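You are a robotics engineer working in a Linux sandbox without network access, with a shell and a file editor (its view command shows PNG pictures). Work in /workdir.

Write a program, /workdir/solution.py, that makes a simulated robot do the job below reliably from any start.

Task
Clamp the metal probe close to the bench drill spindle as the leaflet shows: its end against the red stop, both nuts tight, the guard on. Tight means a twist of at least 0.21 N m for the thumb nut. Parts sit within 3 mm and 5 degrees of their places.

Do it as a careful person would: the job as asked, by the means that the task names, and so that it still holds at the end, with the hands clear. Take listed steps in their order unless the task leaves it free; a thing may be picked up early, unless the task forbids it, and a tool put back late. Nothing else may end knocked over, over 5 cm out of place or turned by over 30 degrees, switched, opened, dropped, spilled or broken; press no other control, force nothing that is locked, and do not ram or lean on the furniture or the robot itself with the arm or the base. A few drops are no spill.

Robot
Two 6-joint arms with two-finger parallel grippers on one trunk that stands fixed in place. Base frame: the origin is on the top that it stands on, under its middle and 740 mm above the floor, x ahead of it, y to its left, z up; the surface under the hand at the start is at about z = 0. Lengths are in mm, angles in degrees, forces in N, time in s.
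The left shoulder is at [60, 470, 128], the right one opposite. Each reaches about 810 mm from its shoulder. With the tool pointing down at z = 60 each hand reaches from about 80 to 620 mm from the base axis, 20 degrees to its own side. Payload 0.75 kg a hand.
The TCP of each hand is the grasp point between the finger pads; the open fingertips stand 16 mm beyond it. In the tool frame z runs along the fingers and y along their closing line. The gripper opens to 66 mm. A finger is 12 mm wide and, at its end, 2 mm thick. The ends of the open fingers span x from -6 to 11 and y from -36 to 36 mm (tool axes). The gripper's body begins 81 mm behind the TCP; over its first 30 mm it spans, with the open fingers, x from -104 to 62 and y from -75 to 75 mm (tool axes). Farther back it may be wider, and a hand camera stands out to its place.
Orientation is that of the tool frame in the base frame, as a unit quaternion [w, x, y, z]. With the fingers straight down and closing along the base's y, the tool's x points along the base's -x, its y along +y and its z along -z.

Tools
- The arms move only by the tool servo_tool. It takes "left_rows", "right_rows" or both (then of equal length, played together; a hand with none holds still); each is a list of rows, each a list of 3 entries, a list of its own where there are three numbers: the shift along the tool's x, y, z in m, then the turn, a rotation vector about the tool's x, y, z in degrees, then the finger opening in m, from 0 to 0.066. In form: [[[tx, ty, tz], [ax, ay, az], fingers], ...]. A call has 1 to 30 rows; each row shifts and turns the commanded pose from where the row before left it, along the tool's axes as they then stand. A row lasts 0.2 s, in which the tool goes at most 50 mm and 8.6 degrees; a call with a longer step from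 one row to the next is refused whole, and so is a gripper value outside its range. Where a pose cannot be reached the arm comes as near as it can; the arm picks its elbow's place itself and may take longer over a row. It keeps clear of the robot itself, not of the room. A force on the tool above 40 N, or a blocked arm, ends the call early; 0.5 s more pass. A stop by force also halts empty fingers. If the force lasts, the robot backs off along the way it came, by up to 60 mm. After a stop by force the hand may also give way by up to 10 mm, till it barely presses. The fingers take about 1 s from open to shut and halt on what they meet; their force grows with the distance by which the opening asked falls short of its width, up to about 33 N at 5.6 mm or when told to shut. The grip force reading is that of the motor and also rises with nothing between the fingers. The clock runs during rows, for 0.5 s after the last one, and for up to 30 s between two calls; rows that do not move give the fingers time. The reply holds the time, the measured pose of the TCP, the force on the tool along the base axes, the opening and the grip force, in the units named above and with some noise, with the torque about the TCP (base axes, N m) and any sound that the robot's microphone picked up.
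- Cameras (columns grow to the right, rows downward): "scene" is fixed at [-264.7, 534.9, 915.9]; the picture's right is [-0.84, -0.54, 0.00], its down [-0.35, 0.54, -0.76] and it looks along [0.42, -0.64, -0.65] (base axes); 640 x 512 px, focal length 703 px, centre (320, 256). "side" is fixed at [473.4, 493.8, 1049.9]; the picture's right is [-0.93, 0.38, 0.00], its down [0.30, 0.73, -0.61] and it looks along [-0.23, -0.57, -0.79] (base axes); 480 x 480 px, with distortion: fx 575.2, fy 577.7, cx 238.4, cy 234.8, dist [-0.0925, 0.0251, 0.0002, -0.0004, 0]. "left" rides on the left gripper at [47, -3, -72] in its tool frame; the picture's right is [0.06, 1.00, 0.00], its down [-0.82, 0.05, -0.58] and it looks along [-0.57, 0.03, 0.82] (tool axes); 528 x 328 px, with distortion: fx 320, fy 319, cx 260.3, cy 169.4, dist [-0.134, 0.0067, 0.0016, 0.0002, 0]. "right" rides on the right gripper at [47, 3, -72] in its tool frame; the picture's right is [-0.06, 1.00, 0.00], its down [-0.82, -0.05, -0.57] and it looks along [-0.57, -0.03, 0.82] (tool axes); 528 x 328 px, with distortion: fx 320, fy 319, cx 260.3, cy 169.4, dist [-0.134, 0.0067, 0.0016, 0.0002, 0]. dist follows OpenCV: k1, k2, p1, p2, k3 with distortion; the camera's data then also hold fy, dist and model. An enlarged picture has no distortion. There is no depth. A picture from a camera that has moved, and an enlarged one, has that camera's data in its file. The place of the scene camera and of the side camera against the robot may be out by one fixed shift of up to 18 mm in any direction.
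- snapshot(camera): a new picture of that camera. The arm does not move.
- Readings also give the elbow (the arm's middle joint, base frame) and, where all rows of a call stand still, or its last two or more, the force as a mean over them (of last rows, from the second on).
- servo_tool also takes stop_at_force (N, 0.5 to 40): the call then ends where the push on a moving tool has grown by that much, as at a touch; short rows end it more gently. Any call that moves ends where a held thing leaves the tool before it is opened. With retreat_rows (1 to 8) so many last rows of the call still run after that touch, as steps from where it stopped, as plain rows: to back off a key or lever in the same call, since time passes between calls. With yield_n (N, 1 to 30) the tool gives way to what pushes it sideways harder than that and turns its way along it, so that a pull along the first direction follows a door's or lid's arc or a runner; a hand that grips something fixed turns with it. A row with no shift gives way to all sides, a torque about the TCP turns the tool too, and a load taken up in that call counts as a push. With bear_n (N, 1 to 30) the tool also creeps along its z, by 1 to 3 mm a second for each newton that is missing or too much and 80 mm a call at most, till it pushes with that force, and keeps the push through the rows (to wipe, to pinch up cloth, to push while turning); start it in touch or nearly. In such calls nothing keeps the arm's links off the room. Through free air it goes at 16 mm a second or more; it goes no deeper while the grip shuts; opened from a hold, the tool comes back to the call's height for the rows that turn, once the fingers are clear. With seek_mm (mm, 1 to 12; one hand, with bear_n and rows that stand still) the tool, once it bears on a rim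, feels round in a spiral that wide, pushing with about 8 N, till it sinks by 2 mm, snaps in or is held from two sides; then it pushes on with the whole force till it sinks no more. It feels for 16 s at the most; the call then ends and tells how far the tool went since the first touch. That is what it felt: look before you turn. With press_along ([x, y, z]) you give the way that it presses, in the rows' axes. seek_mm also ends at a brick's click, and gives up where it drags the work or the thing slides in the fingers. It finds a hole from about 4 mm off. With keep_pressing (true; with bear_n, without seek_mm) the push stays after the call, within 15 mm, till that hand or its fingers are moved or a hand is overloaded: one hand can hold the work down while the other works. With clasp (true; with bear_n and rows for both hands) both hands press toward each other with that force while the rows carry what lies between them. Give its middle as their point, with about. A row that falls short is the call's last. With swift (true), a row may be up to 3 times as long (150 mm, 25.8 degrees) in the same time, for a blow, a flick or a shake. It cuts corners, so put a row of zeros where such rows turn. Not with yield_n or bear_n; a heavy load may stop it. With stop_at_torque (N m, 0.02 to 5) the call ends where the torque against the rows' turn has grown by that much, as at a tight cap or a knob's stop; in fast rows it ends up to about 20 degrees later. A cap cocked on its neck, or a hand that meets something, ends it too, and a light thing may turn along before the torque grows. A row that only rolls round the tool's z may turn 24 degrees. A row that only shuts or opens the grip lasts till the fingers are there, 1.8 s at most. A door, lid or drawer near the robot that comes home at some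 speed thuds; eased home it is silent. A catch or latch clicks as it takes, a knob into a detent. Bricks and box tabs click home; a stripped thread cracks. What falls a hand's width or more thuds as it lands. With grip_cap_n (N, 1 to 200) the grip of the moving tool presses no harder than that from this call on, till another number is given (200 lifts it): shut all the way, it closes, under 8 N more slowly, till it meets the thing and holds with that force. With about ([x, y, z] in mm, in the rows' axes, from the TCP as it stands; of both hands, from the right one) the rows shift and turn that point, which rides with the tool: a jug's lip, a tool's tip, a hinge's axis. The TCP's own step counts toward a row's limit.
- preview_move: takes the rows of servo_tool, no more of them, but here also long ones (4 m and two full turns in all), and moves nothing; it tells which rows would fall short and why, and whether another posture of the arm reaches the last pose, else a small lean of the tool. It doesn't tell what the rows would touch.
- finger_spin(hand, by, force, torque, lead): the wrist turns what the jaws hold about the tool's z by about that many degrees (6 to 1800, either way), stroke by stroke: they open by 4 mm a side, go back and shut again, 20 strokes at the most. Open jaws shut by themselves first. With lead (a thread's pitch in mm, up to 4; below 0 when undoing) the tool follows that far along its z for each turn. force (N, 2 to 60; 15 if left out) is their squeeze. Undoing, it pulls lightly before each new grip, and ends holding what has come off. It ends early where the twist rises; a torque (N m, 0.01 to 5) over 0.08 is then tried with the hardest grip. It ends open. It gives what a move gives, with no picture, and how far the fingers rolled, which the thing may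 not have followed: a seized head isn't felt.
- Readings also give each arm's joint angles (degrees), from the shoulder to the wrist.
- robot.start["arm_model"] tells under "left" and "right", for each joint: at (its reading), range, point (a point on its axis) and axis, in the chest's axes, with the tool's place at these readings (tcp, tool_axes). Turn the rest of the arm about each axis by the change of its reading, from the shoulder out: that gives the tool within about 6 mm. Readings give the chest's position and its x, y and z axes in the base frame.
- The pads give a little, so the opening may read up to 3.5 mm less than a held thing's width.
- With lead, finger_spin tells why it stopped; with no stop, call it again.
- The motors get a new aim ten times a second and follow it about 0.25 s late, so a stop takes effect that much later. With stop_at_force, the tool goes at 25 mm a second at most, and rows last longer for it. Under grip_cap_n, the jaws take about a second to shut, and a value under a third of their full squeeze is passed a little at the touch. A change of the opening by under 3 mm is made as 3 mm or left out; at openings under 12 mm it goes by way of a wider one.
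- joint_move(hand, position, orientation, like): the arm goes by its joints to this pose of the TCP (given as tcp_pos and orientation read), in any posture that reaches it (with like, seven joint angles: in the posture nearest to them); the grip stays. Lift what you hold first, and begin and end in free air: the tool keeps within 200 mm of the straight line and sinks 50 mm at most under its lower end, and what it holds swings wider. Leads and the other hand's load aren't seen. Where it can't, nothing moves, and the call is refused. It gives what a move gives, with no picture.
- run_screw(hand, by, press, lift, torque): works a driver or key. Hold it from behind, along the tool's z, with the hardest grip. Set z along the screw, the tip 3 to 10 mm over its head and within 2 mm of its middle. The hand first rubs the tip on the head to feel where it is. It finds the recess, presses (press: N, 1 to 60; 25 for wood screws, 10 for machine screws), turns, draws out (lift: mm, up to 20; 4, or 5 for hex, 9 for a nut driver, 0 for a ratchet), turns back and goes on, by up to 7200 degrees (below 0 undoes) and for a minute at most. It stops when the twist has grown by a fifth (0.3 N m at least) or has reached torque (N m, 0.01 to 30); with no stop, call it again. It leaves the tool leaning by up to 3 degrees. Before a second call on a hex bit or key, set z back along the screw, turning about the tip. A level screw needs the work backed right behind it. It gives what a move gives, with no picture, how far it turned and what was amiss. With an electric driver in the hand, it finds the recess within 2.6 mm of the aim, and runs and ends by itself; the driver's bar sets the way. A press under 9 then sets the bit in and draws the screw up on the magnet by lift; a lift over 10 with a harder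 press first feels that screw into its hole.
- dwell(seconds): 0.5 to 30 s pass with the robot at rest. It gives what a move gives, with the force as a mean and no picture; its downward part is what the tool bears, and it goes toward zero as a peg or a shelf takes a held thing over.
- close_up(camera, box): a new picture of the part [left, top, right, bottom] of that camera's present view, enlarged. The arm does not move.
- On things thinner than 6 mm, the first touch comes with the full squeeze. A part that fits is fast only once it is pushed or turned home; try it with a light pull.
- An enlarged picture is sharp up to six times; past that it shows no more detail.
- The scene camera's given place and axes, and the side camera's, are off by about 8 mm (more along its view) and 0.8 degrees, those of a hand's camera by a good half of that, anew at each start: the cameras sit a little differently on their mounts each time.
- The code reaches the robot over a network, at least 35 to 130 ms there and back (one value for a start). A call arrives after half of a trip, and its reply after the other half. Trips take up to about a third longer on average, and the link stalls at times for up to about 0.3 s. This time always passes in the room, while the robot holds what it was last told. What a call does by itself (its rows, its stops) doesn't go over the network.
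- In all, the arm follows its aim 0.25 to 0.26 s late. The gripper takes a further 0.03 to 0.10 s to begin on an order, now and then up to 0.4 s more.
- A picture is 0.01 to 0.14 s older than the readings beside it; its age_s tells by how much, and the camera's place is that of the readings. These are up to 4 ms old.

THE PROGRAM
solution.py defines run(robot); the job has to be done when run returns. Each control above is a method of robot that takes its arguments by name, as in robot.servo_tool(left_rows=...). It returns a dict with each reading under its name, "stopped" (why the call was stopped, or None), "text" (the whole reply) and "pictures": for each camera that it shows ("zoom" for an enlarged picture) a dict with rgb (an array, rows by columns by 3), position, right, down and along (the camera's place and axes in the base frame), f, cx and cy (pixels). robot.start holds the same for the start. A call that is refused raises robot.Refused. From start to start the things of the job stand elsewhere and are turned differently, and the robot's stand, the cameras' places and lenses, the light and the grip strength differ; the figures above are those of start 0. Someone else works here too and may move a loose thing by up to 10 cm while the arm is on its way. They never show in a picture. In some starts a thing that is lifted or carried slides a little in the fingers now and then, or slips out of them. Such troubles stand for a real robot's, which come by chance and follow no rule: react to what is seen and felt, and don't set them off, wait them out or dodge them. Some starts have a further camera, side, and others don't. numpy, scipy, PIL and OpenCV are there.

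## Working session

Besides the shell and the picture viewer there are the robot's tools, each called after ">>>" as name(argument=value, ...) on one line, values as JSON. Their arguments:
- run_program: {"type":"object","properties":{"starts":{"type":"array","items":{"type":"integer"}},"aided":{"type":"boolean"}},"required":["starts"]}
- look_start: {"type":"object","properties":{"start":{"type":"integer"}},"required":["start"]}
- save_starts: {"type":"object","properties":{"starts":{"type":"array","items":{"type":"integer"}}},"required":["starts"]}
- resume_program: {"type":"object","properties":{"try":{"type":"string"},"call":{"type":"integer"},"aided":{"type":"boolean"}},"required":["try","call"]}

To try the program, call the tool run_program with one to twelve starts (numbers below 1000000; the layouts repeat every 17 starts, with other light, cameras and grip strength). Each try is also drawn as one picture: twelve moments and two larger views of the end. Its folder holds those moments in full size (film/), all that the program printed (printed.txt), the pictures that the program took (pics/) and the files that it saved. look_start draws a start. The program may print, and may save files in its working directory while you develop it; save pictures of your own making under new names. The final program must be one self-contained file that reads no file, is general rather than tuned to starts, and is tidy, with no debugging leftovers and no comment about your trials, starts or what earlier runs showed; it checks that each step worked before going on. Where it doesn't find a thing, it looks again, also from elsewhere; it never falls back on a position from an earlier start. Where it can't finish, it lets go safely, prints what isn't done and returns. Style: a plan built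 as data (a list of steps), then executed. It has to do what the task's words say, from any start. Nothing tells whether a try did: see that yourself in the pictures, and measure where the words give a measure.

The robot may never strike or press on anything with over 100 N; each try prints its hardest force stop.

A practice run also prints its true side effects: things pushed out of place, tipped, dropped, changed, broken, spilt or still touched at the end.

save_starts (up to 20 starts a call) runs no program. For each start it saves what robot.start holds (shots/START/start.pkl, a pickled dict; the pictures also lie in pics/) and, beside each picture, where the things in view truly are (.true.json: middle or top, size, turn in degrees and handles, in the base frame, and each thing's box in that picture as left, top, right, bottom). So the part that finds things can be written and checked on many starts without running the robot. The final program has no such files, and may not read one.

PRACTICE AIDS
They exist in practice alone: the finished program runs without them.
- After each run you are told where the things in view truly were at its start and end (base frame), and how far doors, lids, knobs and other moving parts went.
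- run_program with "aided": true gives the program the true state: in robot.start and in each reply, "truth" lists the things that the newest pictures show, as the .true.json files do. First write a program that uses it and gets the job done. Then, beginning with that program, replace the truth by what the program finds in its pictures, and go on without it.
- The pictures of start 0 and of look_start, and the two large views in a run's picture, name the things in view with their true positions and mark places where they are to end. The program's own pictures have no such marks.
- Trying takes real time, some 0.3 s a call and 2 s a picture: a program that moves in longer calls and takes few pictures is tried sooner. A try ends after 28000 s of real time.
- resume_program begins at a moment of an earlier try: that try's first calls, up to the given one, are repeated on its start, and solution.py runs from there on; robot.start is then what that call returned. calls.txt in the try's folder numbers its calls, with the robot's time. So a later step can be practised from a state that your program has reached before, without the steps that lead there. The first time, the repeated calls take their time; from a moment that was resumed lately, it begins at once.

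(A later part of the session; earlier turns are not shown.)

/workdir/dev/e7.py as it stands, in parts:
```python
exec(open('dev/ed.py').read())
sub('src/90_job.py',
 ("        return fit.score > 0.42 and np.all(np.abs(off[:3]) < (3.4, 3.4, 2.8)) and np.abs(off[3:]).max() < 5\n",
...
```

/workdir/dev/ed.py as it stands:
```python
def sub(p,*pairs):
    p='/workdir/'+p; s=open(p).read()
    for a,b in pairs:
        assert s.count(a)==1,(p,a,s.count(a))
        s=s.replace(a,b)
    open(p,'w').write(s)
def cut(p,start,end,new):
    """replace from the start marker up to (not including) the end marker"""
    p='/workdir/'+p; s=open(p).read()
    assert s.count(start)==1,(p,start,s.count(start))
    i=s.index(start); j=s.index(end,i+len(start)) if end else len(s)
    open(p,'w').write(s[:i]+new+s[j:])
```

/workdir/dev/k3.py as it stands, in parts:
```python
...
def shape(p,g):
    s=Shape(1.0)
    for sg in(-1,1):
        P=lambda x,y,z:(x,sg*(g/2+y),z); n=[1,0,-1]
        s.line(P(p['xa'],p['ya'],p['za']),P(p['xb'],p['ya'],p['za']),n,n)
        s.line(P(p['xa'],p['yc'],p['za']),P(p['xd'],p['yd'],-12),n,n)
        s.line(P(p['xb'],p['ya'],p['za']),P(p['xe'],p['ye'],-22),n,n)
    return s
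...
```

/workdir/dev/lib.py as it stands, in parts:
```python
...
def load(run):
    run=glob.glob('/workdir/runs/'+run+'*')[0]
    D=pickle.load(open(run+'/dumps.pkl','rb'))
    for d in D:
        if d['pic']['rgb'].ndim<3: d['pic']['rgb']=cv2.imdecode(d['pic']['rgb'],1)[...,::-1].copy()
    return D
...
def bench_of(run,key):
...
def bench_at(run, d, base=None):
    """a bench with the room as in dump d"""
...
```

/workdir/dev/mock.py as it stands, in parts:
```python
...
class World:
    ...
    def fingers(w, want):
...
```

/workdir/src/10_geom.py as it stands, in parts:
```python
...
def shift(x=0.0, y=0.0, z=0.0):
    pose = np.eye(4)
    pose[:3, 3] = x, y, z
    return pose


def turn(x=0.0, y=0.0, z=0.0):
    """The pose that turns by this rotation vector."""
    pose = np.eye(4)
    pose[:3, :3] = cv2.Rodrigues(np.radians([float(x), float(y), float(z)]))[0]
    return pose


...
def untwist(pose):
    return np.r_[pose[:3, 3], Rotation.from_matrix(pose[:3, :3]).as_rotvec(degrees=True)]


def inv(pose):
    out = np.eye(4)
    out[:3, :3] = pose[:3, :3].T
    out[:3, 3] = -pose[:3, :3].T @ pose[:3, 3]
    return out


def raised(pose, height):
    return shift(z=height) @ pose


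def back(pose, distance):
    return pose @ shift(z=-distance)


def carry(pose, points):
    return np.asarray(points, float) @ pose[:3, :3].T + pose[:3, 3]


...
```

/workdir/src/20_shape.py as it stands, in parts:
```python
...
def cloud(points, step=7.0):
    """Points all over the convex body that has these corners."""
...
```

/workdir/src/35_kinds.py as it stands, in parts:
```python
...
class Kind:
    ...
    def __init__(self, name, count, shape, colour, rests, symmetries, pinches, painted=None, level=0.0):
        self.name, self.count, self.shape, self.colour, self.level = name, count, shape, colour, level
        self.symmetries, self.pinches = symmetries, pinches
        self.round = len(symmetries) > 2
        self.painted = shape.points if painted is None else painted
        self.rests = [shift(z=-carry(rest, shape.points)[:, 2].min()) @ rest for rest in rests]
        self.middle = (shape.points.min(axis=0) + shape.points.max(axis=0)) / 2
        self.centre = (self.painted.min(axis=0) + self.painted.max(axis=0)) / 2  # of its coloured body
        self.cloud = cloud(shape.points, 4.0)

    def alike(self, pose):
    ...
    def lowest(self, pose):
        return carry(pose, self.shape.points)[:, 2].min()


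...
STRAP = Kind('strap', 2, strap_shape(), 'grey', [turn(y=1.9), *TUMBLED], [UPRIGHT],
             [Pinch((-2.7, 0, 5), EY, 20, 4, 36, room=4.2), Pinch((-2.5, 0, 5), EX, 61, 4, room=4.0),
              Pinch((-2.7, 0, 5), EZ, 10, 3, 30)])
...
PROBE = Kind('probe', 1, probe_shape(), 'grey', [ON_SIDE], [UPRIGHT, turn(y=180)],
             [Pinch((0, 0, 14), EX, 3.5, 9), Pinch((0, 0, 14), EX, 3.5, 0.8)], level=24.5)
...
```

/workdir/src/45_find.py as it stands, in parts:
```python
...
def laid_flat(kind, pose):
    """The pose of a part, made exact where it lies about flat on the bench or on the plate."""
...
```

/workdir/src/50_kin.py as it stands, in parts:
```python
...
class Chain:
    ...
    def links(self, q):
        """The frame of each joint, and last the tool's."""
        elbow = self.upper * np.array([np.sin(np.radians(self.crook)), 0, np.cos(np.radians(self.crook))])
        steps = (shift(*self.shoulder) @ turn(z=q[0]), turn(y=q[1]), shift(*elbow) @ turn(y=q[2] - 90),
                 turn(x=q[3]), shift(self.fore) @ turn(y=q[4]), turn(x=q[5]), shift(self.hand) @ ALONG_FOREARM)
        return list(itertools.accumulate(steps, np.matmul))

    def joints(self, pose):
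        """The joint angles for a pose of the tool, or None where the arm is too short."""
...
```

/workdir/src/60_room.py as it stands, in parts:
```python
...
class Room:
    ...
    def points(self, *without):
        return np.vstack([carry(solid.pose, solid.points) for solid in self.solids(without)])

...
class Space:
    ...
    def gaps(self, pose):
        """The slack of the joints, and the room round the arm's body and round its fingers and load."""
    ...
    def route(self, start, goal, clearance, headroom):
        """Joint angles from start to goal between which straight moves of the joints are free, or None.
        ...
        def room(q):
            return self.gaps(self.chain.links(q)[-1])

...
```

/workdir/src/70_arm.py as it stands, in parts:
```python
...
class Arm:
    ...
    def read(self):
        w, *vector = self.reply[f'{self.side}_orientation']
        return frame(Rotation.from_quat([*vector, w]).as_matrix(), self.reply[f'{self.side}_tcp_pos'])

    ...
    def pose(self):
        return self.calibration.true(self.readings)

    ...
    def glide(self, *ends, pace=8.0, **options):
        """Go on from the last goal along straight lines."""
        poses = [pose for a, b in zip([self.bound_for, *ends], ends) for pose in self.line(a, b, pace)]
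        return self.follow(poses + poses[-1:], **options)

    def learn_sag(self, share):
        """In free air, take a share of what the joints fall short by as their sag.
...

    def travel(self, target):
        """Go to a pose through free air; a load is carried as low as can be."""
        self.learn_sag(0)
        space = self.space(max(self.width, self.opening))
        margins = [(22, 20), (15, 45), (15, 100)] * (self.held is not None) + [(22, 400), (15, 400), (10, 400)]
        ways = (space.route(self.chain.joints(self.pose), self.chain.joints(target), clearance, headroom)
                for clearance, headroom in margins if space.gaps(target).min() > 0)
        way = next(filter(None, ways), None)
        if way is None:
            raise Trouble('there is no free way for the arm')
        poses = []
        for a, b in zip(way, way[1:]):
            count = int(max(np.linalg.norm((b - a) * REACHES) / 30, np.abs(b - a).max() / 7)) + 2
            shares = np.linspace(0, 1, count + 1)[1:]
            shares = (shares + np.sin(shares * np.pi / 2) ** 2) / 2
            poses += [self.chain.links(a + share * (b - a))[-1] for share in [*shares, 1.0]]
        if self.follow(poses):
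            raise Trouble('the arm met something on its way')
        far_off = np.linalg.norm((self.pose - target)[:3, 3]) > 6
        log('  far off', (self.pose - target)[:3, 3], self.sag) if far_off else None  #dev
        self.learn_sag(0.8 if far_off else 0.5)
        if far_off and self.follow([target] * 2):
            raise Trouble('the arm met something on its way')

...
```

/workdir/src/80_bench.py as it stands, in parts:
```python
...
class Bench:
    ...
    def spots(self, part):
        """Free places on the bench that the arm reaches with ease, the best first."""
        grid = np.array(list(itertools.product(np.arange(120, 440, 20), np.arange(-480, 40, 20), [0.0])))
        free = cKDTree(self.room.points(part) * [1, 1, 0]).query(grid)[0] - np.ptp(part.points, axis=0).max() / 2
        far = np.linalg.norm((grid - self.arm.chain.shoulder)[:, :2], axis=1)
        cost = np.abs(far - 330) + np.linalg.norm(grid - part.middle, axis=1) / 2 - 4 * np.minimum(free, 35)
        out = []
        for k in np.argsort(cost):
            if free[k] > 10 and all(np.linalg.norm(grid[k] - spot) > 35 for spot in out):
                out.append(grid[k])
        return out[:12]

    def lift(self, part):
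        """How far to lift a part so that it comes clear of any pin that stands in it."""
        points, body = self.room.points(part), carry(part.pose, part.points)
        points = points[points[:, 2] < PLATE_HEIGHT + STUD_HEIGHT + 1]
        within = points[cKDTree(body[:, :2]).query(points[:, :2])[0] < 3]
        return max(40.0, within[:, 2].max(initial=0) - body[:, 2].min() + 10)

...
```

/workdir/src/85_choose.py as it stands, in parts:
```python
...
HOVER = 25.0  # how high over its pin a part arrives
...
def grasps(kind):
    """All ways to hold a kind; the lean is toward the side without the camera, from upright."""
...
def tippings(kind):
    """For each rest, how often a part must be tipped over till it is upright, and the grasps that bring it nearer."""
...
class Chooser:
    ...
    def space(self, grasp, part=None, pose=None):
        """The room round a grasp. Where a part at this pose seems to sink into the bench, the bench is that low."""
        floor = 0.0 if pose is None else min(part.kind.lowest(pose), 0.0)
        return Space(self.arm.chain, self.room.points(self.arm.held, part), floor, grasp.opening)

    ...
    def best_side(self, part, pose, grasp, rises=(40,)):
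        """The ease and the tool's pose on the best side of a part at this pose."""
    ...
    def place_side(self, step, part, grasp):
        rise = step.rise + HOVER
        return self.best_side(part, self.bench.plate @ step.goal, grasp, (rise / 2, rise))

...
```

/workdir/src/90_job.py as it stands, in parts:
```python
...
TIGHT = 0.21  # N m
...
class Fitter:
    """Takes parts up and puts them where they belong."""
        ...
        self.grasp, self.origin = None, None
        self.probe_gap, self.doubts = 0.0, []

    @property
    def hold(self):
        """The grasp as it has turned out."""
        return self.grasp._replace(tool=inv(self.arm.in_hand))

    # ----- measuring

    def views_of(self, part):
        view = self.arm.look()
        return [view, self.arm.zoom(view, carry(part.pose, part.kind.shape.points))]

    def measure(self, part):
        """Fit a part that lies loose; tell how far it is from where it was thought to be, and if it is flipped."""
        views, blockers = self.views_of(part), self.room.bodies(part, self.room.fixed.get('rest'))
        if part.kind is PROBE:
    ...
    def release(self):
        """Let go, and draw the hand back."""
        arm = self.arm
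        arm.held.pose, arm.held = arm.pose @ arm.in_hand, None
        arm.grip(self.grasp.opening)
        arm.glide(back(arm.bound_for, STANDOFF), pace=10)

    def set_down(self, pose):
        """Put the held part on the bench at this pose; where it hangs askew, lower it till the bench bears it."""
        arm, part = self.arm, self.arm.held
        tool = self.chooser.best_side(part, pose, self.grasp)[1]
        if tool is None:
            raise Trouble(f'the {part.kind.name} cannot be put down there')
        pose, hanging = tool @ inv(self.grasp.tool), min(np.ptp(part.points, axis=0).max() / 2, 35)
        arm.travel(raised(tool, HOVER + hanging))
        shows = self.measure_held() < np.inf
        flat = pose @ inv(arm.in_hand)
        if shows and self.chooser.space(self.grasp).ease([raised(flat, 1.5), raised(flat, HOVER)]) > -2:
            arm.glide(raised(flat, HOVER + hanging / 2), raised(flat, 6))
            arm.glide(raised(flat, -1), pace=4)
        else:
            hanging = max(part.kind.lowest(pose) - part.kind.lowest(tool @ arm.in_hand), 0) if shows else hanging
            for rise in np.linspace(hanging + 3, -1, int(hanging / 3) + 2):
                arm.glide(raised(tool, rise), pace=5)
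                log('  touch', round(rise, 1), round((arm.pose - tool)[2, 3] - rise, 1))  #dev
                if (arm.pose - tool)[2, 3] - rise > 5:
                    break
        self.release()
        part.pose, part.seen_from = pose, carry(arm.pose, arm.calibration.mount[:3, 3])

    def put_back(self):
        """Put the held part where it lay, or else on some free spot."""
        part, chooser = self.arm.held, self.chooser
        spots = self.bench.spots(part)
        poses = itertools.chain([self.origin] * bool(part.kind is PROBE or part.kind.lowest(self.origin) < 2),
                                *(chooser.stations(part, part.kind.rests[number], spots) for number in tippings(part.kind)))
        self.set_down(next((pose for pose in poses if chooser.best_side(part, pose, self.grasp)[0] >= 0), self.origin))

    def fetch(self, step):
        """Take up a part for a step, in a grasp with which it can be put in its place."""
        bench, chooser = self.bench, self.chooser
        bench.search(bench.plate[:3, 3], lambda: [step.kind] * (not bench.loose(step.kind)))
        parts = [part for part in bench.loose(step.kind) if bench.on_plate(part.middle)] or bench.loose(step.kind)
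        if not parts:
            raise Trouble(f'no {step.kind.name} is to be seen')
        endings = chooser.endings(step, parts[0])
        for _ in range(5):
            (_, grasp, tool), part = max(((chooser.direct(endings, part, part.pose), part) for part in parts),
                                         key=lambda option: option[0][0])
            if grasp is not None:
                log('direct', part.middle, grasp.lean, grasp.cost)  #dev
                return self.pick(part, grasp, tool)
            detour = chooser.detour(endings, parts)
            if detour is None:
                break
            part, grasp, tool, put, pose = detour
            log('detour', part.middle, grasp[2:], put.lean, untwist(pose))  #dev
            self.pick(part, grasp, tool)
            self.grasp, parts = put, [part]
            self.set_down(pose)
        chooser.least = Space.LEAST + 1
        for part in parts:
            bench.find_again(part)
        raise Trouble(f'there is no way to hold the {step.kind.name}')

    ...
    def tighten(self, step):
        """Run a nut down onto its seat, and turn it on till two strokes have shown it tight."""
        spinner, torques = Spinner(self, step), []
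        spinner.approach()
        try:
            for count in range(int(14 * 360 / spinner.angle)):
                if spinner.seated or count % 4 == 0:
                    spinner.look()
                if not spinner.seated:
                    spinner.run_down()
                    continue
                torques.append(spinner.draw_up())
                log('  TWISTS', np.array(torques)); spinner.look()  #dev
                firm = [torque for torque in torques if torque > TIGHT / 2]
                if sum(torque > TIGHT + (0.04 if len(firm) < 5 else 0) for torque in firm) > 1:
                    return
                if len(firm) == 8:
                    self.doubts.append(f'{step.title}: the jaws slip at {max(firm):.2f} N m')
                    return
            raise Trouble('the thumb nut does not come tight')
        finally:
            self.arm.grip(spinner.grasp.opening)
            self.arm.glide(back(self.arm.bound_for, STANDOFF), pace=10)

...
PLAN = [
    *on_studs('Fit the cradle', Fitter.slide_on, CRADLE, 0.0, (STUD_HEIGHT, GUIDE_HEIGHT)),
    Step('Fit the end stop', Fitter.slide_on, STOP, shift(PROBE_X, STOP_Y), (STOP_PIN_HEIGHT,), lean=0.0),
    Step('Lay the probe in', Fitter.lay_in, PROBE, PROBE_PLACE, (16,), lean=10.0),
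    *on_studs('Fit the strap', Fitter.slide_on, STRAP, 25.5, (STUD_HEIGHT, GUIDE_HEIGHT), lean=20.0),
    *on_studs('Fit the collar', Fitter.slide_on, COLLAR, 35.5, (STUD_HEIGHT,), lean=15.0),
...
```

```bash
cd /workdir; cat dev/lib.py; sed -n 1,133p src/50_kin.py
```

```text
from scipy.optimize import least_squares
import glob,os,sys,pickle,json
_here='/workdir/dev'
for _f in sorted(glob.glob(_here+'/../src/[0-9]*.py')): exec(compile(open(_f).read(),_f,'exec'))
from PIL import Image
np.set_printoptions(precision=2, suppress=True, linewidth=200)
def campose(p): return frame(np.array([p['right'],p['down'],p['along']]).T,p['position'])
def toolpose(r,h='right'):
    q=r[h+'_orientation']; return frame(Rotation.from_quat([*q[1:],q[0]]).as_matrix(),r[h+'_tcp_pos'])
def overlay(view,items,k=2,rot=True,blockers=(),gain=1.0):
    im=cv2.resize(np.clip(255*(view.rgb/255)**(1/gain),0,255).astype(np.uint8),None,fx=k,fy=k,interpolation=cv2.INTER_CUBIC)
    for shape,pose in items:
        e=Edges(view,shape,pose,1.0,blockers)
        if not len(e.points): continue
        m,t=e.match(pose,0.3)
        for p,tt,w in zip(e.pixels,t,e.weight):
            c=(0,255,0) if tt>0.3*w else (255,0,255)
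            cv2.circle(im,tuple(int(round(x*16)) for x in ((p+.5)*k-.5)),12,c,-1,cv2.LINE_AA,4)
    return im[::-1,::-1] if rot else im
def mont(ims,nc,out='/workdir/pics/m.png'):
    ims=list(ims); h=max(i.shape[0] for i in ims); w=max(i.shape[1] for i in ims)
    M=np.zeros((h*((len(ims)+nc-1)//nc),w*nc,3),np.uint8)
    for k,i in enumerate(ims): M[k//nc*h:k//nc*h+i.shape[0],k%nc*w:k%nc*w+i.shape[1]]=i
    Image.fromarray(M).save(out)
def load(run):
    run=glob.glob('/workdir/runs/'+run+'*')[0]
    D=pickle.load(open(run+'/dumps.pkl','rb'))
    for d in D:
        if d['pic']['rgb'].ndim<3: d['pic']['rgb']=cv2.imdecode(d['pic']['rgb'],1)[...,::-1].copy()
    return D
KIND={k.name:k for k in KINDS}
def viewof(d): return View(d['pic'],d['pose'],moved(finger_planes(round(d['width'])),d['tool']))
class FakeRobot:
    def __init__(s,start): s.start=start; start['pictures']['right'].setdefault('rgb', np.full((8, 8, 3), 150 * np.exp([0.05, 0.01, -0.06])))
def bench_of(run,key):
    s=pickle.load(open(glob.glob('/workdir/runs/'+run+'*')[0]+'/states.pkl','rb'))[key]
    b=Bench(FakeRobot(s['start'])); arm,room=b.arm,b.room
    for k,v in s['arm'].items(): setattr(arm,k,v)
    arm.reply=s['reply']; arm.calibration.values,arm.calibration.sights,room.floor=s['values'],s['sights'],s['floor']
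    room.fixed={k:Solid(*v) for k,v in s['fixed'].items()}
    if 'drill' not in room.fixed:
        pp=room.fixed['plate'].pose; room.fixed.update(plate=Solid.of(SLAB,pp,6),drill=Solid.of(ON_SLAB,pp,6))
    for k,pose,merit,mounted,held in s['parts']:
        p=Part(KINDS[k],pose,merit); p.mounted=mounted; room.parts.append(p)
    return b
def log(*a): print(*a)
def dump(*a): pass
SOLIDS = {'plate': lambda p: Solid.of([cylinder(*b) for b in DRILL + PINS] + [corners((*-PLATE_HALF, -PLATE_HEIGHT), (*PLATE_HALF, 0))], p, 6)}
def bench_at(run, d, base=None):
    """a bench with the room as in dump d"""
    b = base or bench_of(run, 0)
    for k, p in d['fixed'].items(): b.room.fixed[k].pose = p
    b.room.fixed['drill'].pose = b.plate
    b.room.parts = []
    for n, p, m, h in d['parts']:
        q = Part(KIND[n], p, 1.0); q.mounted = m; b.room.parts.append(q)
    return b
# --------------------------------------------------------------------------- arm kinematics

DOWN = turn(y=180)  # fingers down, closing along y, the camera looking along x
ALONG_FOREARM = turn(y=90)


class Chain:
    """The six joints of an arm."""

    GRAVITY = 9.81e-3
    # The links that the joints carry: the joint, the mass in kg, and where it lies in the joint's frame.
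    MASSES = ((1, 0.79, (21, 0, 226)), (2, 0.32, (106, 0, 0)), (3, 0.41, (251, 7, 0)),
              (4, 0.12, (47, 0, 10)), (5, 0.84, (100, 0, 18)))
    AXES = (EZ, EY, EY, EX, EY, EX)

    def __init__(self, model, chest):
        points = np.array(model['point'], float)
        self.shoulder = points[1] + chest
        self.upper = np.linalg.norm(points[3] - points[1])
        self.fore = np.linalg.norm(points[5] - points[3])
        self.hand = np.linalg.norm(np.array(model['tcp']) - points[5])
        rise = (points[3] - points[1])[2] / self.upper
        reach = np.sign((points[3] - points[1])[:2] @ (points[5] - points[1])[:2])
        self.crook = reach * np.degrees(np.arccos(rise)) - model['at'][1]
        self.limits = np.array([model['range'][k] for k in (0, 1, 3, 4, 5, 6)], float)

    def links(self, q):
        """The frame of each joint, and last the tool's."""
        elbow = self.upper * np.array([np.sin(np.radians(self.crook)), 0, np.cos(np.radians(self.crook))])
        steps = (shift(*self.shoulder) @ turn(z=q[0]), turn(y=q[1]), shift(*elbow) @ turn(y=q[2] - 90),
                 turn(x=q[3]), shift(self.fore) @ turn(y=q[4]), turn(x=q[5]), shift(self.hand) @ ALONG_FOREARM)
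        return list(itertools.accumulate(steps, np.matmul))

    def joints(self, pose):
        """The joint angles for a pose of the tool, or None where the arm is too short."""
        x, y, z = pose[:3, 3] - self.hand * pose[:3, 2] - self.shoulder
        out = np.hypot(x, y)
        far = np.hypot(out, z)
        a, b = self.upper, self.fore
        if not abs(a - b) + 50 < far < a + b:
            return None
        upper = np.degrees(np.arctan2(out, z) - np.arccos((a * a + far * far - b * b) / (2 * a * far)))
        bend = np.degrees(np.arccos((far * far - a * a - b * b) / (2 * a * b)))
        q = [np.degrees(np.arctan2(y, x)), upper - self.crook, bend + self.crook]
        m = inv(turn(z=q[0]) @ turn(y=q[1] + q[2] - 90)) @ pose @ inv(ALONG_FOREARM)
        wrist = np.arctan2(m[1, 0], -m[2, 0]), np.arccos(np.clip(m[0, 0], -1, 1)), np.arctan2(m[0, 1], m[0, 2])
        return np.r_[q, np.degrees(wrist)]

    def slack(self, pose):
        """How many degrees the pose keeps from the joints' ends and from a stretched elbow or wrist."""
        q = self.joints(pose)
        if q is None:
            return -90.0
        return min(np.min(q - self.limits[:, 0]), np.min(self.limits[:, 1] - q), q[2] - self.crook - 16, q[4] - 12)

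    def torques(self, q):
        """The torque of the arm's own weight on each joint, in N m."""
        links = self.links(q)
        out = np.zeros(6)
        for joint, mass, place in self.MASSES:
            centre = carry(links[joint], place)
            for k in range(1, joint + 1):
                axis, arm = links[k][:3, :3] @ self.AXES[k], centre - links[k][:3, 3]
                out[k] += mass * self.GRAVITY * (axis[1] * arm[0] - axis[0] * arm[1])
        return out


class Calibration:
    """Where the hand and its camera truly are at given readings, learnt from views of the plate.

    The unknowns are each joint's offset and its flex under weight, the camera's seat, and the plate's place.
    """

    DOUBT = np.array([0.01, 0.6, 0.6, 3, 3, 3, 0.01, 0.05, 0.12, 0.5, 0.5, 0.5,
                      4, 4, 8, 0.4, 0.4, 0.4, 300, 300, 90])
    FLOOR = np.diag(np.array([0.2, 0.2, 0.3, 0.08, 0.08, 0.05]) ** 2)

    def __init__(self, chain, mount):
        self.chain, self.given_mount = chain, mount
        self.values = np.zeros(len(self.DOUBT))
        self.sights = []

    def unpack(self, values=None):
        values = self.values if values is None else values
        return (values[:6], values[6:12], self.given_mount @ twist(values[12:18]),
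                shift(*values[18:20], PLATE_HEIGHT) @ turn(z=values[20]))

    @property
    def mount(self):
        return self.unpack()[2]

    @property
    def plate(self):
        return self.unpack()[3]

    def error(self, q):
        """By how much the true joint angles exceed those read."""
        return self.values[:6] + self.values[6:12] * self.chain.torques(q)

    def true(self, q):
        return self.chain.links(q + self.error(q))[-1]

    def readings(self, pose):
        """The joint readings at which the tool truly has this pose."""
        q = self.chain.joints(pose)
        if q is None:
            raise Trouble('a pose is out of reach')
        return q - self.error(q - self.values[:6])

    def add(self, q, camera, fit):
        """Take in a fit of the plate at the readings q, or without readings a fit of the fingers."""
        spread = np.linalg.inv(fit.information + 1e-4 * np.eye(6)) + self.FLOOR
        weight = np.linalg.inv(np.linalg.cholesky(spread))
        torques = None if q is None else self.chain.torques(q)
        self.sights.append((q, torques, inv(fit.pose) @ camera, weight))

    def misses(self, values):
        offsets, flex, mount, plate = self.unpack(values)
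        out = []
        for q, torques, seen, weight in self.sights:
            thing = np.eye(4) if q is None else inv(self.chain.links(q + offsets + flex * torques)[-1]) @ plate
            out.append(weight @ untwist(seen @ inv(mount) @ thing))
        return np.array(out)

    def solve(self, rounds=1):
        for _ in range(rounds):
            misses = self.misses(self.values)
            trust = 1 / np.sqrt(1 + (misses ** 2).sum(axis=1, keepdims=True) / 20)
            slope = np.stack([((self.misses(self.values + step) - misses) * trust).ravel() / 0.01
                              for step in 0.01 * np.eye(len(self.values))], axis=1)
            prior = np.diag(self.DOUBT ** -2.0)
            self.values -= np.linalg.solve(slope.T @ slope + prior,
                                           slope.T @ (misses * trust).ravel() + prior @ self.values)
```

```bash
cd /workdir; ls runs/023_start400 runs/023_start400/film; sed -n 85,100p runs/023_start400/calls.txt | cut -c1-260
```

```text
runs/023_start400:
calls.txt
dumps.pkl
film
film.png
pics
printed.txt
solution.py
states.pkl

runs/023_start400/film:
00_0s.png
01_43s.png
02_84s.png
03_117s.png
04_191s.png
05_277s.png
06_399s.png
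07_557s.png
08_780s.png
09_916s.png
10_1078s.png
11_1241s.png
85 187.9 s close_up
86 190.5 s servo_tool
87 191.6 s servo_tool
88 192.8 s servo_tool
89 195.0 s servo_tool
90 195.2 s snapshot
91 195.3 s close_up
92 200.6 s servo_tool
93 208.9 s servo_tool
94 212.3 s servo_tool
95 213.3 s servo_tool
96 213.5 s snapshot
97 213.6 s close_up
98 215.7 s servo_tool
99 217.6 s servo_tool
100 217.7 s snapshot
```

```bash
cd /workdir; cat > dev/y1.py <<'EOF'
exec(open('dev/lib.py').read())
s=pickle.load(open('runs/023_start402/states.pkl','rb'))[99]
b=bench_of('023_start402',99); arm=b.arm
for p,r in zip(b.room.parts,s['parts']):
    if r[4]: arm.held=p
print(arm.held.kind.name, untwist(arm.in_hand), arm.width)
sp=arm.space(max(arm.width,arm.opening))
print('here',arm.pose[:3,3],arm.chain.joints(arm.pose),sp.gaps(arm.pose), arm.chain.limits.T)
f=Fitter(b); step=PLAN[5]
g=[g for g in grasps(STRAP) if g.lean==40 and g.pinch is STRAP.pinches[0]]
f.grasp=min(g,key=lambda g:np.abs(untwist(g.tool@arm.in_hand)[[3,5]]).sum())
arm.may_reach=lambda t:True
loosely=step._replace(goal=raised(step.goal,1.5))
ease,tool=f.chooser.place_side(loosely,arm.held,f.hold); print(ease,tool is not None)
if tool is not None:
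    t=raised(tool,step.rise+HOVER); print(sp.gaps(t),arm.chain.joints(t))
    for c,h in [(22, 20), (15, 45), (15, 100),(22, 400), (15, 400), (10, 400)]:
        print(c,h,sp.route(arm.chain.joints(arm.pose),arm.chain.joints(t),c,h))
for dz in range(0,100,10): print(dz, sp.gaps(raised(arm.pose,dz)), sp.gaps(back(arm.pose,dz)))
for p in b.room.parts: print(p.kind.name,p.middle,p.mounted)
EOF
python3 dev/y1.py
```

```text
strap [-4.92 -0.12 14.22  0.1  99.32 -0.46] 19.4
here [ 197.86 -445.12   97.13] [  3.33  -6.06 133.46   4.84  92.21   5.53] [33.79 45.78 -1.16] [[-175. -104.    2. -175. -105. -175.]
 [ 175.   70.  178.  175.  126.  175.]]
-inf False
0 [33.79 45.78 -1.16] [33.79 45.78 -1.16]
10 [31.56 53.38 -2.4 ] [31.95 55.7   2.46]
20 [29.35 61.05 -3.29] [30.14 65.7   7.52]
30 [27.16 68.73 -2.41] [28.36 75.7  10.93]
40 [24.99 76.41 -2.67] [26.61 85.7  14.87]
50 [22.84 84.08  0.09] [24.87 92.22 18.59]
60 [20.72 91.76  5.06] [23.16 96.63 25.64]
70 [18.62 99.44  8.72] [ 21.46 115.7   33.87]
80 [ 16.55 107.11  13.84] [ 19.77 125.7   41.62]
90 [ 14.49 114.79  17.28] [ 18.09 135.7   49.1 ]
end stop [ 326.26 -322.55   34.  ] True
thumb nut [ 420.9  -350.42    9.5 ] False
collar [ 366.17 -394.08    4.5 ] False
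collar [ 217.36 -273.76    4.5 ] False
guard [351.3   -3.41  29.  ] False
probe [ 326.31 -221.55   39.2 ] True
cradle [ 306.32 -194.97   28.  ] True
strap [ 304.86 -195.1    45.5 ] True
strap [ 188.15 -444.63   84.42] False
thumb nut [ 407.27 -484.29    9.5 ] False
cradle [ 306.3  -281.08   28.  ] True
```

```bash
cd /workdir; cat > dev/y2.py <<'EOF'
exec(open('dev/lib.py').read())
D=load('023_start400')
d=D[42]
b=bench_at('023_start400',d,bench_of('023_start400',1)); arm=b.arm
print(d['clock'],d['tool'][:3,3],d['tool'][:3,2],arm.chain.joints(d['tool']), d['held'])
for k,v in d['fixed'].items(): print(k,untwist(v))
for p in b.room.parts: print(p.kind.name,p.middle,p.mounted)
print(D[43]['clock'],D[43]['tool'][:3,3],arm.chain.joints(D[43]['tool']))
arm.held=[p for p,r in zip(b.room.parts,d['parts']) if r[3]][0]; arm.in_hand=d['in_hand']
sp=arm.space(28)
a=arm.chain.joints(d['tool']); g=arm.chain.joints(D[43]['tool'])
for c,h in [(22, 20), (15, 45), (15, 100),(22, 400), (15, 400), (10, 400)]:
    w=sp.route(a,g,c,h)
    if w: break
print(c,h)
for p,q in zip(w,w[1:]):
    for t in np.linspace(0,1,8):
        x=p+t*(q-p); T=arm.chain.links(x)[-1]; print(x,T[:3,3],sp.gaps(T))
EOF
python3 dev/y2.py; sed -n 70,84p runs/023_start400/calls.txt
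```

```text
195.0 [318.97  92.07  34.93] [ 0.7  -0.06 -0.71] [ 78.26  60.39  38.62 -45.2   78.85 -90.99] cradle
foot [  60.1 -470.1    0.     0.     0.     0. ]
mast [0. 0. 0. 0. 0. 0.]
plate [ 343.2  -210.17   16.      0.      0.      0.09]
drill [ 343.2  -210.17   16.      0.      0.      0.09]
leaflet [ 472.78 -200.87    0.      0.      0.      4.  ]
neighbours [0. 0. 0. 0. 0. 0.]
rest [ 223.15 -177.12   25.96    4.14  125.37  125.34]
thumb nut [ 420.07 -383.28    9.5 ] False
probe [ 223.15 -177.12   25.96] False
strap [ 203.3  -307.16    5.12] False
end stop [231.18 -33.47  18.  ] False
collar [ 338.21 -432.8     4.5 ] False
thumb nut [ 309.21 -493.14    9.5 ] False
collar [ 245.62 -419.68    4.5 ] False
cradle [ 326.18 -192.19   28.  ] True
strap [ 233.08 -489.34    5.12] False
cradle [330.31  90.97  27.68] False
guard [310.34  17.47  29.  ] False
213.3 [ 313.43 -280.07  126.05] [ 59.18 -16.94 140.05 -56.45  46.23 -83.53]
22 20
[ 78.26  60.39  38.62 -45.2   78.85 -90.99] [318.97  92.07  34.93] [ 9.61 32.71  9.48]
[ 78.62  58.84  38.83 -44.26  75.98 -91.07] [313.89 105.4   48.07] [11.16 47.22 14.96]
[ 78.98  57.29  39.05 -43.32  73.11 -91.14] [308.27 118.39  62.14] [11.83 59.06 20.23]
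[ 79.34  55.74  39.27 -42.38  70.25 -91.21] [302.13 130.96  77.12] [12.05 70.21 24.35]
[ 79.71  54.19  39.48 -41.44  67.38 -91.28] [295.48 143.02  93.01] [12.26 77.05 29.34]
[ 80.07  52.64  39.7  -40.5   64.51 -91.35] [288.35 154.5  109.81] [12.48 82.04 32.9 ]
[ 80.43  51.09  39.92 -39.56  61.65 -91.42] [280.76 165.31 127.5 ] [12.69 88.88 39.14]
[ 80.79  49.54  40.13 -38.62  58.78 -91.49] [272.74 175.36 146.05] [12.91 97.22 47.22]
[ 80.79  49.54  40.13 -38.62  58.78 -91.49] [272.74 175.36 146.05] [12.91 97.22 47.22]
[ 80.22  44.29  48.53 -39.5   58.34 -90.56] [277.1  152.06 150.1 ] [ 21.31 104.57  45.  ]
[ 79.64  39.03  56.93 -40.37  57.9  -89.63] [280.41 125.72 153.02] [ 29.71 112.59  42.93]
[ 79.07  33.77  65.32 -41.24  57.46 -88.7 ] [282.61  96.52 154.65] [36.23 63.93 47.12]
[ 78.49  28.52  73.72 -42.11  57.02 -87.77] [283.64  64.65 154.88] [41.48 60.77 51.85]
[ 77.92  23.26  82.12 -42.98  56.58 -86.84] [283.48  30.35 153.59] [44.58 49.83 57.  ]
[ 77.34  18.01  90.52 -43.86  56.14 -85.91] [282.09  -6.16 150.67] [44.14 48.09 50.52]
[ 76.76  12.75  98.91 -44.73  55.7  -84.98] [279.45 -44.64 146.05] [43.7  34.1  31.33]
[ 76.76  12.75  98.91 -44.73  55.7  -84.98] [279.45 -44.64 146.05] [43.7  34.1  31.33]
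[ 77.7   10.92 102.3  -47.75  53.75 -84.92] [273.88 -49.15 146.78] [41.75 34.99 31.11]
[ 78.64   9.09 105.68 -50.78  51.8  -84.85] [267.76 -53.7  147.12] [39.8  37.41 31.89]
[ 79.58   7.26 109.06 -53.8   49.84 -84.79] [261.07 -58.34 146.99] [37.84 41.92 34.01]
[ 80.52   5.43 112.44 -56.83  47.89 -84.72] [253.8  -63.13 146.34] [35.89 48.25 37.14]
[ 81.46   3.6  115.82 -59.85  45.94 -84.66] [245.98 -68.15 145.13] [33.94 53.14 41.34]
[ 82.39   1.76 119.21 -62.88  43.98 -84.6 ] [237.59 -73.47 143.3 ] [31.98 58.31 46.49]
[ 83.33  -0.07 122.59 -65.9   42.03 -84.53] [228.69 -79.17 140.81] [30.03 64.69 51.33]
[ 83.33  -0.07 122.59 -65.9   42.03 -84.53] [228.69 -79.17 140.81] [30.03 64.69 51.33]
[ 82.46  -3.63 125.37 -63.71  44.93 -83.6 ] [ 235.71 -107.11  145.63] [32.93 64.93 26.67]
[ 81.59  -7.19 128.16 -61.52  47.83 -82.67] [ 241.09 -135.62  149.04] [35.83 73.13 30.37]
[ 80.72 -10.76 130.95 -59.33  50.74 -81.75] [ 244.81 -164.51  151.06] [38.74 77.77 37.34]
[ 79.85 -14.32 133.73 -57.14  53.64 -80.82] [ 246.87 -193.6   151.73] [41.64 78.8  40.81]
[ 78.97 -17.88 136.52 -54.95  56.54 -79.89] [ 247.28 -222.72  151.08] [41.48 77.66 55.44]
[ 78.1  -21.45 139.3  -52.76  59.44 -78.96] [ 246.05 -251.66  149.17] [38.7  74.04 52.5 ]
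[ 77.23 -25.01 142.09 -50.57  62.34 -78.03] [ 243.23 -280.28  146.05] [35.91 59.2  47.93]
[ 77.23 -25.01 142.09 -50.57  62.34 -78.03] [ 243.23 -280.28  146.05] [35.91 59.2  47.93]
[ 74.65 -23.86 141.8  -51.41  60.04 -78.82] [ 252.9  -278.65  143.61] [36.2  63.29 45.71]
[ 72.07 -22.7  141.51 -52.25  57.74 -79.6 ] [ 262.75 -277.54  141.04] [36.49 65.08 43.3 ]
[ 69.49 -21.55 141.21 -53.09  55.44 -80.39] [ 272.74 -276.95  138.33] [36.79 65.72 40.73]
[ 66.91 -20.4  140.92 -53.93  53.14 -81.18] [ 282.84 -276.91  135.48] [37.08 65.78 37.98]
[ 64.34 -19.25 140.63 -54.77  50.83 -81.96] [ 293.01 -277.41  132.48] [37.37 65.24 35.08]
[ 61.76 -18.09 140.34 -55.61  48.53 -82.75] [ 303.22 -278.46  129.34] [36.53 65.26 32.03]
[ 59.18 -16.94 140.05 -56.45  46.23 -83.53] [ 313.43 -280.07  126.05] [34.23 63.66 28.74]
70 146.9 s servo_tool
71 147.9 s servo_tool
72 148.9 s servo_tool
73 151.0 s servo_tool
74 152.2 s servo_tool
75 152.3 s snapshot
76 152.5 s close_up
77 178.8 s servo_tool
78 181.9 s servo_tool
79 182.9 s servo_tool
80 183.0 s snapshot
81 183.1 s close_up
82 185.8 s servo_tool
83 187.6 s servo_tool
84 187.7 s snapshot
```

```bash
cd /workdir; for s in 404 409; do echo ---- $s; grep -A32 '===== Fit the collar by the end stop' runs/023_start$s/printed.txt | grep -v plate | cut -c1-200; done; echo ---- 407;  grep -A62 '===== Fit the strap by the end stop' runs/023_start407/printed.txt | grep -v plate | cut -c1-200
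```

```text
---- 404
===== Fit the collar by the end stop
direct [ 348.56 -430.72    4.5 ] 15 0.0
      #118       #119   measure [ 347.8  -430.61   -0.31   -0.32   -0.97    0.02] 0.64 0.9 
  settle 0 [1.32 0.81 0.03] 0.52 [ 0.06  0.34  0.01  0.   -0.59  0.19]
  settle 1 [ 0.82  0.6  -0.03] 0.28 [ 0.1   0.3   0.03 -0.31 -0.43  0.2 ]
      #120       #121   measure [ 348.18 -431.05   -0.63   -1.75   -1.02    0.03] 0.59 0.6 
  at grasp [-0.5   0.49  0.17 -0.02  0.11 -0.15] [ 348.54 -430.67    1.59] -0.3
  gripped 0.0 25.8 [-0.42  0.57  0.93  0.1   0.29  0.02]
Fit the collar by the end stop: the fingers missed the collar
direct [ 348.1  -430.92    3.87] 15 0.0
      #122       #123   measure [ 356.02 -434.82   -0.62    0.01   -0.02    0.03] 0.03 8.8 
  found [('thumb nut', [400.0, -494.0, 10.0], 0, np.float64(1.16)), ('thumb nut', [404.0, -398.0, 10.0], 0, np.float64(1.15)), ('collar', [304.0, -388.0, 5.0], 0, np.float64(1.16))]
  strays collar [ 303.87 -387.81    4.5 ] 1
  strays collar [ 303.87 -387.81    4.5 ] 1
      #128   examined [ 303.91 -387.34    4.71] [0.   0.01 1.  ] 0.6 2
Fit the collar by the end stop: the collar is not where it was
direct [ 303.91 -387.34    4.5 ] 15 0.0
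      #129       #130   measure [ 304.12 -387.3    -0.44   -1.38   -0.65  139.9 ] 0.65 0.5 
  settle 0 [ 0.45  0.77 -0.81] 0.3 [ 0.22  0.21  0.24 -0.26 -0.45  0.37]
      #131       #132   measure [ 303.75 -387.17   -0.71    1.14    1.3   131.91] 0.55 0.4 
  at grasp [-0.42  0.3   0.51  0.05  0.07 -0.08] [ 304.25 -387.15    1.19] -0.6
  gripped 17.8 33.3 [-0.71  0.83  0.85  0.03  0.07  0.03]
      #133       #134   held [ 0.03  0.16  0.13 -0.07  0.19  0.  ] 0.64 width 17.8
      #135       #136   held [-0.08 -0.03 -0.02 -0.21  0.31 -0.  ] 0.66 width 17.8
  settle 0 [0.28 0.42 0.16] 0.43 [ 0.21  0.26  0.14 -0.08 -0.41  0.26]
      #137       #138   held [-0.03  0.07  0.95  0.22 -3.26 -0.01] 0.63 width 17.8
  settle 0 [-0.15 -0.07 -0.06] 0.24 [ 0.21  0.26  0.14 -0.08 -0.41  0.26]
---- 409
===== Fit the collar by the end stop
direct [ 368.79 -477.5     4.5 ] 15 0.0
      #127       #128   measure [ 368.7  -477.81    0.18   -0.34   -1.49  -15.98] 0.51 0.4 
  settle 0 [-0.84  1.85  1.3 ] 0.51 [-0.61  0.44 -0.12  0.15 -0.46 -0.67]
  settle 1 [0.1  1.06 0.56] 0.09 [-0.77  0.78 -0.32 -0.05 -0.43 -0.95]
      #129       #130   measure [ 368.84 -477.81    0.17   -0.02   -1.29   -7.98] 0.54 0.1 
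  at grasp [-1.3  -0.94 -0.    0.09 -0.06 -0.03] [ 367.69 -477.17    2.32] -0.3
  gripped 0.0 24.3 [-1.09 -0.62 -0.06  0.07  0.06 -0.16]
Fit the collar by the end stop: the fingers missed the collar
direct [ 368.74 -477.8     4.67] 15 0.0
      #131       #132   measure [ 368.5  -483.28    0.22    0.03    0.04   -7.98] 0.03 5.5 
  found [('thumb nut', [364.0, -406.0, 10.0], 0, np.float64(1.07)), ('collar', [396.0, -439.0, 5.0], 0, np.float64(0.78))]
  strays collar [ 395.84 -438.89    4.5 ] 1
  strays collar [ 395.84 -438.89    4.5 ] 1
      #137   examined [ 395.98 -438.82    5.24] [0.03 0.01 1.  ] 0.53 2
Fit the collar by the end stop: the collar is not where it was
direct [ 395.98 -438.82    4.5 ] 15 0.0
      #138       #139   measure [ 395.98 -438.35    0.71   -0.57   -0.25  118.29] 0.5 0.9 
  settle 0 [ 0.99 -0.38  1.98] 0.4 [-0.83  0.37 -0.09  0.   -0.48 -0.96]
  settle 1 [-0.15 -0.78  0.35] 0.23 [-0.81  0.57 -0.06  0.14 -0.48 -0.91]
      #140       #141   measure [ 395.96 -438.58    0.56   -1.54    0.59  102.29] 0.53 0.2 
  at grasp [-0.55  0.07  0.48 -0.28 -0.35 -0.56] [ 395.83 -438.59    2.4 ] -0.7
  gripped 17.8 31.5 [-0.23 -0.77  0.06 -0.22 -0.06  0.06]
      #142       #143   held [-0.17 -0.09  0.01  0.    1.15  0.  ] 0.57 width 17.8
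      #144       #145   held [ 0.25  0.01 -0.54  0.23 -0.91 -0.  ] 0.63 width 17.8
  settle 0 [1.63 0.14 0.86] 0.43 [-0.78  0.25  0.17  0.29 -0.42 -0.86]
  settle 1 [-0.44  0.02  0.06] 0.23 [-0.67  0.26  0.31  0.26 -0.39 -1.  ]
      #146       #147   held [ 0.97 -0.09 -0.01 -0.42 -7.08  0.03] 0.59 width 17.5
---- 407
===== Fit the strap by the end stop
direct [ 178.32 -397.      5.12] 35 0.0
      #102       #103   measure [ 179.5  -396.01   -0.44    0.34    3.34   -9.41] 0.76 2.2 
  settle 0 [ 2.01 -0.1   1.86] 0.31 [ 0.15 -0.18  0.08  0.57 -0.11  0.  ]
  settle 1 [ 0.46 -0.07  0.08] 0.34 [ 0.3  -0.13  0.4   0.59 -0.47 -0.16]
      #104       #105   measure [ 180.3  -396.19    0.6     0.07    2.22   -9.38] 0.83 1.2 
  at grasp [-0.85 -0.2  -0.26 -0.35 -0.28 -0.09] [ 177.78 -395.87    4.03] 0.8
  gripped 19.4 23.0 [-0.74 -0.24 -0.05 -0.23 -0.17 -0.05]
      #106       #107   held [  1.24   0.2   -0.4    0.02 -10.38  -0.26] 0.81 width 19.4
      #108       #109   held [ 0.01  0.01  0.05  0.09 -0.17  0.01] 0.83 width 19.4
  touch 8.8 1.5
  touch 3.9 1.4
  touch -1.0 1.0
Fit the strap by the end stop: the strap has slid too far in the fingers
direct [ 177.99 -395.8     4.69] 35 0.0
      #110       #111   measure [ 177.87 -396.03   -0.37    0.18    3.39   -9.47] 0.74 2.5 
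  settle 0 [-1.07  0.03  1.54] 0.31 [ 0.47 -0.13  0.5   0.61 -0.29  0.3 ]
  settle 1 [-1.06 -0.99 -0.3 ] 0.33 [ 0.56  0.14  0.41  0.52 -0.52  0.21]
      #112       #113   measure [ 178.42 -396.02    0.64    0.07    2.18   -9.44] 0.83 1.1 
  at grasp [ 0.95 -1.2   1.42  0.09  0.06  0.25] [ 173.23 -396.38    3.8 ] -0.6
  gripped 19.4 23.2 [ 1.01 -1.22  2.43  0.25  0.17  0.19]
      #114       #115   held [ 1.06  0.21 -0.24  0.11 -6.44 -0.36] 0.81 width 19.4
      #116       #117   held [-0.07  0.04 -0.16  0.32  0.18 -0.03] 0.76 width 19.4
  settle 0 [-1.76  1.11 -1.  ] 0.36 [ 0.32 -0.05  0.45  0.56 -0.37  0.07]
  settle 1 [ 0.34 -1.12 -0.54] 0.17 [ 0.1  -0.15  0.37  0.53 -0.37 -0.11]
  settle 2 [-0.31 -0.39 -0.68] 0.4 [ 0.23 -0.18  0.31  0.56 -0.35  0.12]
      #118       #119   held [ 0.22  0.15  0.56  0.71 -0.53  0.06] 0.78 width 19.4
  down 25.5 25.1 [ 16.37  -0.94 -19.1   -0.15  -0.2    0.02] [-0.1, 0.2, 3.0]
  down 7.5 7.2 [ 4.68 -0.42 -5.51  0.17  0.04  0.17] [1.5, 1.4, 2.6]
  down -4 0.1 [-0.05 -0.29 -0.11 -0.06  0.11 -0.21] [5.7, 1.8, 14.8]
      #120       #121   result [ 0.06  0.04  0.23  0.18 -0.55  0.17] 0.84

===== state 6 call 324 clock 475.6 real 892 cpu 111
===== Fit the collar by the drill
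direct [ 245.31 -399.54    4.5 ] 15 0.0
      #122       #123   measure [ 245.54 -399.36    0.06   -0.23   -1.74   -0.01] 0.74 0.2 
  settle 0 [ 0.19 -0.28  0.63] 0.06 [ 0.18 -0.15  0.17  0.5  -0.23  0.02]
      #124       #125   measure [ 245.28 -399.      0.01    0.32   -0.76   -0.01] 0.67 0.4 
  at grasp [-0.81 -0.75 -0.5   0.16 -0.01  0.29] [ 245.93 -399.51    2.78] 0.3
  gripped 17.9 23.2 [-0.76 -0.68  0.04  0.2  -0.12  0.3 ]
      #126       #127   held [-0.14  0.28 -0.08  0.12  0.65 -0.  ] 0.71 width 17.9
      #128       #129   held [-0.07  0.1   0.32  0.6  -0.02  0.  ] 0.62 width 17.9
  settle 0 [-1.14 -1.03 -0.76] 0.49 [ 0.2  -0.17 -0.    0.57 -0.24  0.06]
  settle 1 [-0.11  0.08 -0.52] 0.45 [ 0.14 -0.22  0.01  0.61 -0.54  0.05]
      #130       #131   held [-0.02 -0.1   0.03 -0.48 -0.1   0.  ] 0.6 width 17.9
  down 15.5 14.7 [  4.11   0.53 -14.16  -0.01  -0.05  -0.01] [1.4, 0.6, 2.8]
  down -4 0.3 [ 0.94  0.62 -0.03 -0.07  0.48  0.24] [-2.4, -1.0, 14.5]
      #132       #133   result [-0.35  0.6   1.08  1.05 -2.52 -0.01] 0.62

===== state 7 call 352 clock 520.0 real 965 cpu 122
===== Fit the collar by the end stop
direct [ 304.68 -375.15    4.5 ] 15 0.0
      #134       #135   measure [ 304.7  -375.19   -0.39    0.23   -0.61    0.01] 0.71 0.4 
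  settle 0 [ 1.15 -0.73  1.1 ] 0.65 [ 0.13 -0.26  0.18  0.48 -0.39  0.14]
      #136       #137   measure [ 304.73 -375.08   -0.44   -0.1    -0.22    0.01] 0.62 0.2 
```

```bash
cd /workdir; grep -n "np.ptp" src/*.py; cat > dev/e8.py <<'EOF'
exec(open('dev/ed.py').read())
sub('src/35_kinds.py',
 ("        self.cloud = cloud(shape.points, 4.0)\n", "        self.cloud, self.size = cloud(shape.points, 4.0), np.ptp(shape.points, axis=0).max()\n"))
sub('src/80_bench.py',
 ("query(grid)[0] - np.ptp(part.points, axis=0).max() / 2", "query(grid)[0] - part.kind.size / 2"),
 ("points, body = self.room.points(part), carry(part.pose, part.points)", "points, body = self.room.points(part, self.room.fixed['foot']), carry(part.pose, part.points)"))
sub('src/70_arm.py',
 ('''    def travel(self, target):
        """Go to a pose through free air; a load is carried as low as can be."""
        self.learn_sag(0)
        space = self.space(max(self.width, self.opening))
''', '''    def way_to(self, target):
        """The corners of a free way to a pose, in joint angles, or None. A load is carried as low as can be."""
        space = self.space(max(self.width, self.opening))
'''),
 ('''        way = next(filter(None, ways), None)
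        if way is None:
''', '''        return next(filter(None, ways), None)

    def travel(self, target):
        """Go to a pose through free air."""
        self.learn_sag(0)
        way = self.way_to(target)
        if way is None:
'''))
cut('src/90_job.py', '    def put_back(self):', '    def fetch(self, step):', '''    def put_back(self):
        """Put the held part where it lay, or else on some free spot, or else straight down."""
        arm, part, chooser = self.arm, self.arm.held, self.chooser
        spots, origin = self.bench.spots(part), [self.origin] * bool(part.kind is PROBE or part.kind.lowest(self.origin) < 2)
        stations = (pose for rest in tippings(part.kind) for pose in chooser.stations(part, part.kind.rests[rest], spots))
        roomy = (pose for pose in itertools.chain(origin, stations) if chooser.best_side(part, pose, self.grasp)[0] >= 0)
        for pose in itertools.chain(itertools.islice(roomy, 30), [self.origin]):
            tool = chooser.best_side(part, pose, self.grasp)[1]
            if tool is not None and arm.way_to(raised(tool, HOVER + self.overhang)):
                return self.set_down(pose)
        arm.glide(raised(arm.bound_for, -part.kind.lowest(arm.pose @ arm.in_hand)), pace=4, stop_at_force=15)
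        self.release()

''')
sub('src/90_job.py',
 ("pose, hanging = tool @ inv(self.grasp.tool), min(np.ptp(part.points, axis=0).max() / 2, 35)", "pose, hanging = tool @ inv(self.grasp.tool), self.overhang"),
 ("    # ----- measuring\n", '''    @property
    def overhang(self):
        """How much lower the held part may hang, once it has swung round in the fingers."""
        return min(self.arm.held.kind.size / 2, 35)

    # ----- measuring
'''),
 ("torque > TIGHT + (0.04 if len(firm) < 5 else 0)", "torque > TIGHT * (1.5 if len(firm) < 5 else 1)"),
)
EOF
python3 dev/e8.py; cat dev/ed.py; sed -n '/def put_back/,/def fetch/p' src/90_job.py; cat >> dev/y1.py <<'EOF'
import time
f.origin=laid_flat(STRAP,shift(186.87,-445.03,0.31)@turn(z=-4.19))
f.set_down=lambda pose: print('set down',untwist(pose))
t=time.time(); f.put_back(); print(time.time()-t)
EOF
python3 dev/y1.py | tail -3
```

```text
src/20_shape.py:22:    count = int(np.ptp(faces, axis=1).max() / step * 1.5) + 1
src/35_kinds.py:42:        long = np.eye(3)[np.ptp(self.painted, axis=0).argmax()]
src/45_find.py:78:        spans = np.sort(np.ptp(carry(rest, kind.painted), axis=0)[:2])
src/45_find.py:84:            if not 0.25 < width * height / max(np.prod(np.ptp(outline, axis=0)), 1) < 12:
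src/45_find.py:124:    small, middle, large = np.sort(np.ptp(kind.painted, axis=0))
src/80_bench.py:46:        free = cKDTree(self.room.points(part) * [1, 1, 0]).query(grid)[0] - np.ptp(part.points, axis=0).max() / 2
src/80_bench.py:225:        distance = 170 + np.ptp(kind.painted, axis=0).max() / 1.5
src/90_job.py:325:        pose, hanging = tool @ inv(self.grasp.tool), min(np.ptp(part.points, axis=0).max() / 2, 35)
def sub(p,*pairs):
    p='/workdir/'+p; s=open(p).read()
    for a,b in pairs:
        assert s.count(a)==1,(p,a,s.count(a))
        s=s.replace(a,b)
    open(p,'w').write(s)
def cut(p,start,end,new):
    """replace from the start marker up to (not including) the end marker"""
    p='/workdir/'+p; s=open(p).read()
    assert s.count(start)==1,(p,start,s.count(start))
    i=s.index(start); j=s.index(end,i+len(start)) if end else len(s)
    open(p,'w').write(s[:i]+new+s[j:])
    def put_back(self):
        """Put the held part where it lay, or else on some free spot, or else straight down."""
        arm, part, chooser = self.arm, self.arm.held, self.chooser
        spots, origin = self.bench.spots(part), [self.origin] * bool(part.kind is PROBE or part.kind.lowest(self.origin) < 2)
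        stations = (pose for rest in tippings(part.kind) for pose in chooser.stations(part, part.kind.rests[rest], spots))
        roomy = (pose for pose in itertools.chain(origin, stations) if chooser.best_side(part, pose, self.grasp)[0] >= 0)
        for pose in itertools.chain(itertools.islice(roomy, 30), [self.origin]):
            tool = chooser.best_side(part, pose, self.grasp)[1]
            if tool is not None and arm.way_to(raised(tool, HOVER + self.overhang)):
                return self.set_down(pose)
        arm.glide(raised(arm.bound_for, -part.kind.lowest(arm.pose @ arm.in_hand)), pace=4, stop_at_force=15)
        self.release()

    def fetch(self, step):
cradle [ 306.3  -281.08   28.  ] True
set down [ 321.18 -462.05    1.04    0.99    1.72  -59.99]
0.6133334636688232
```

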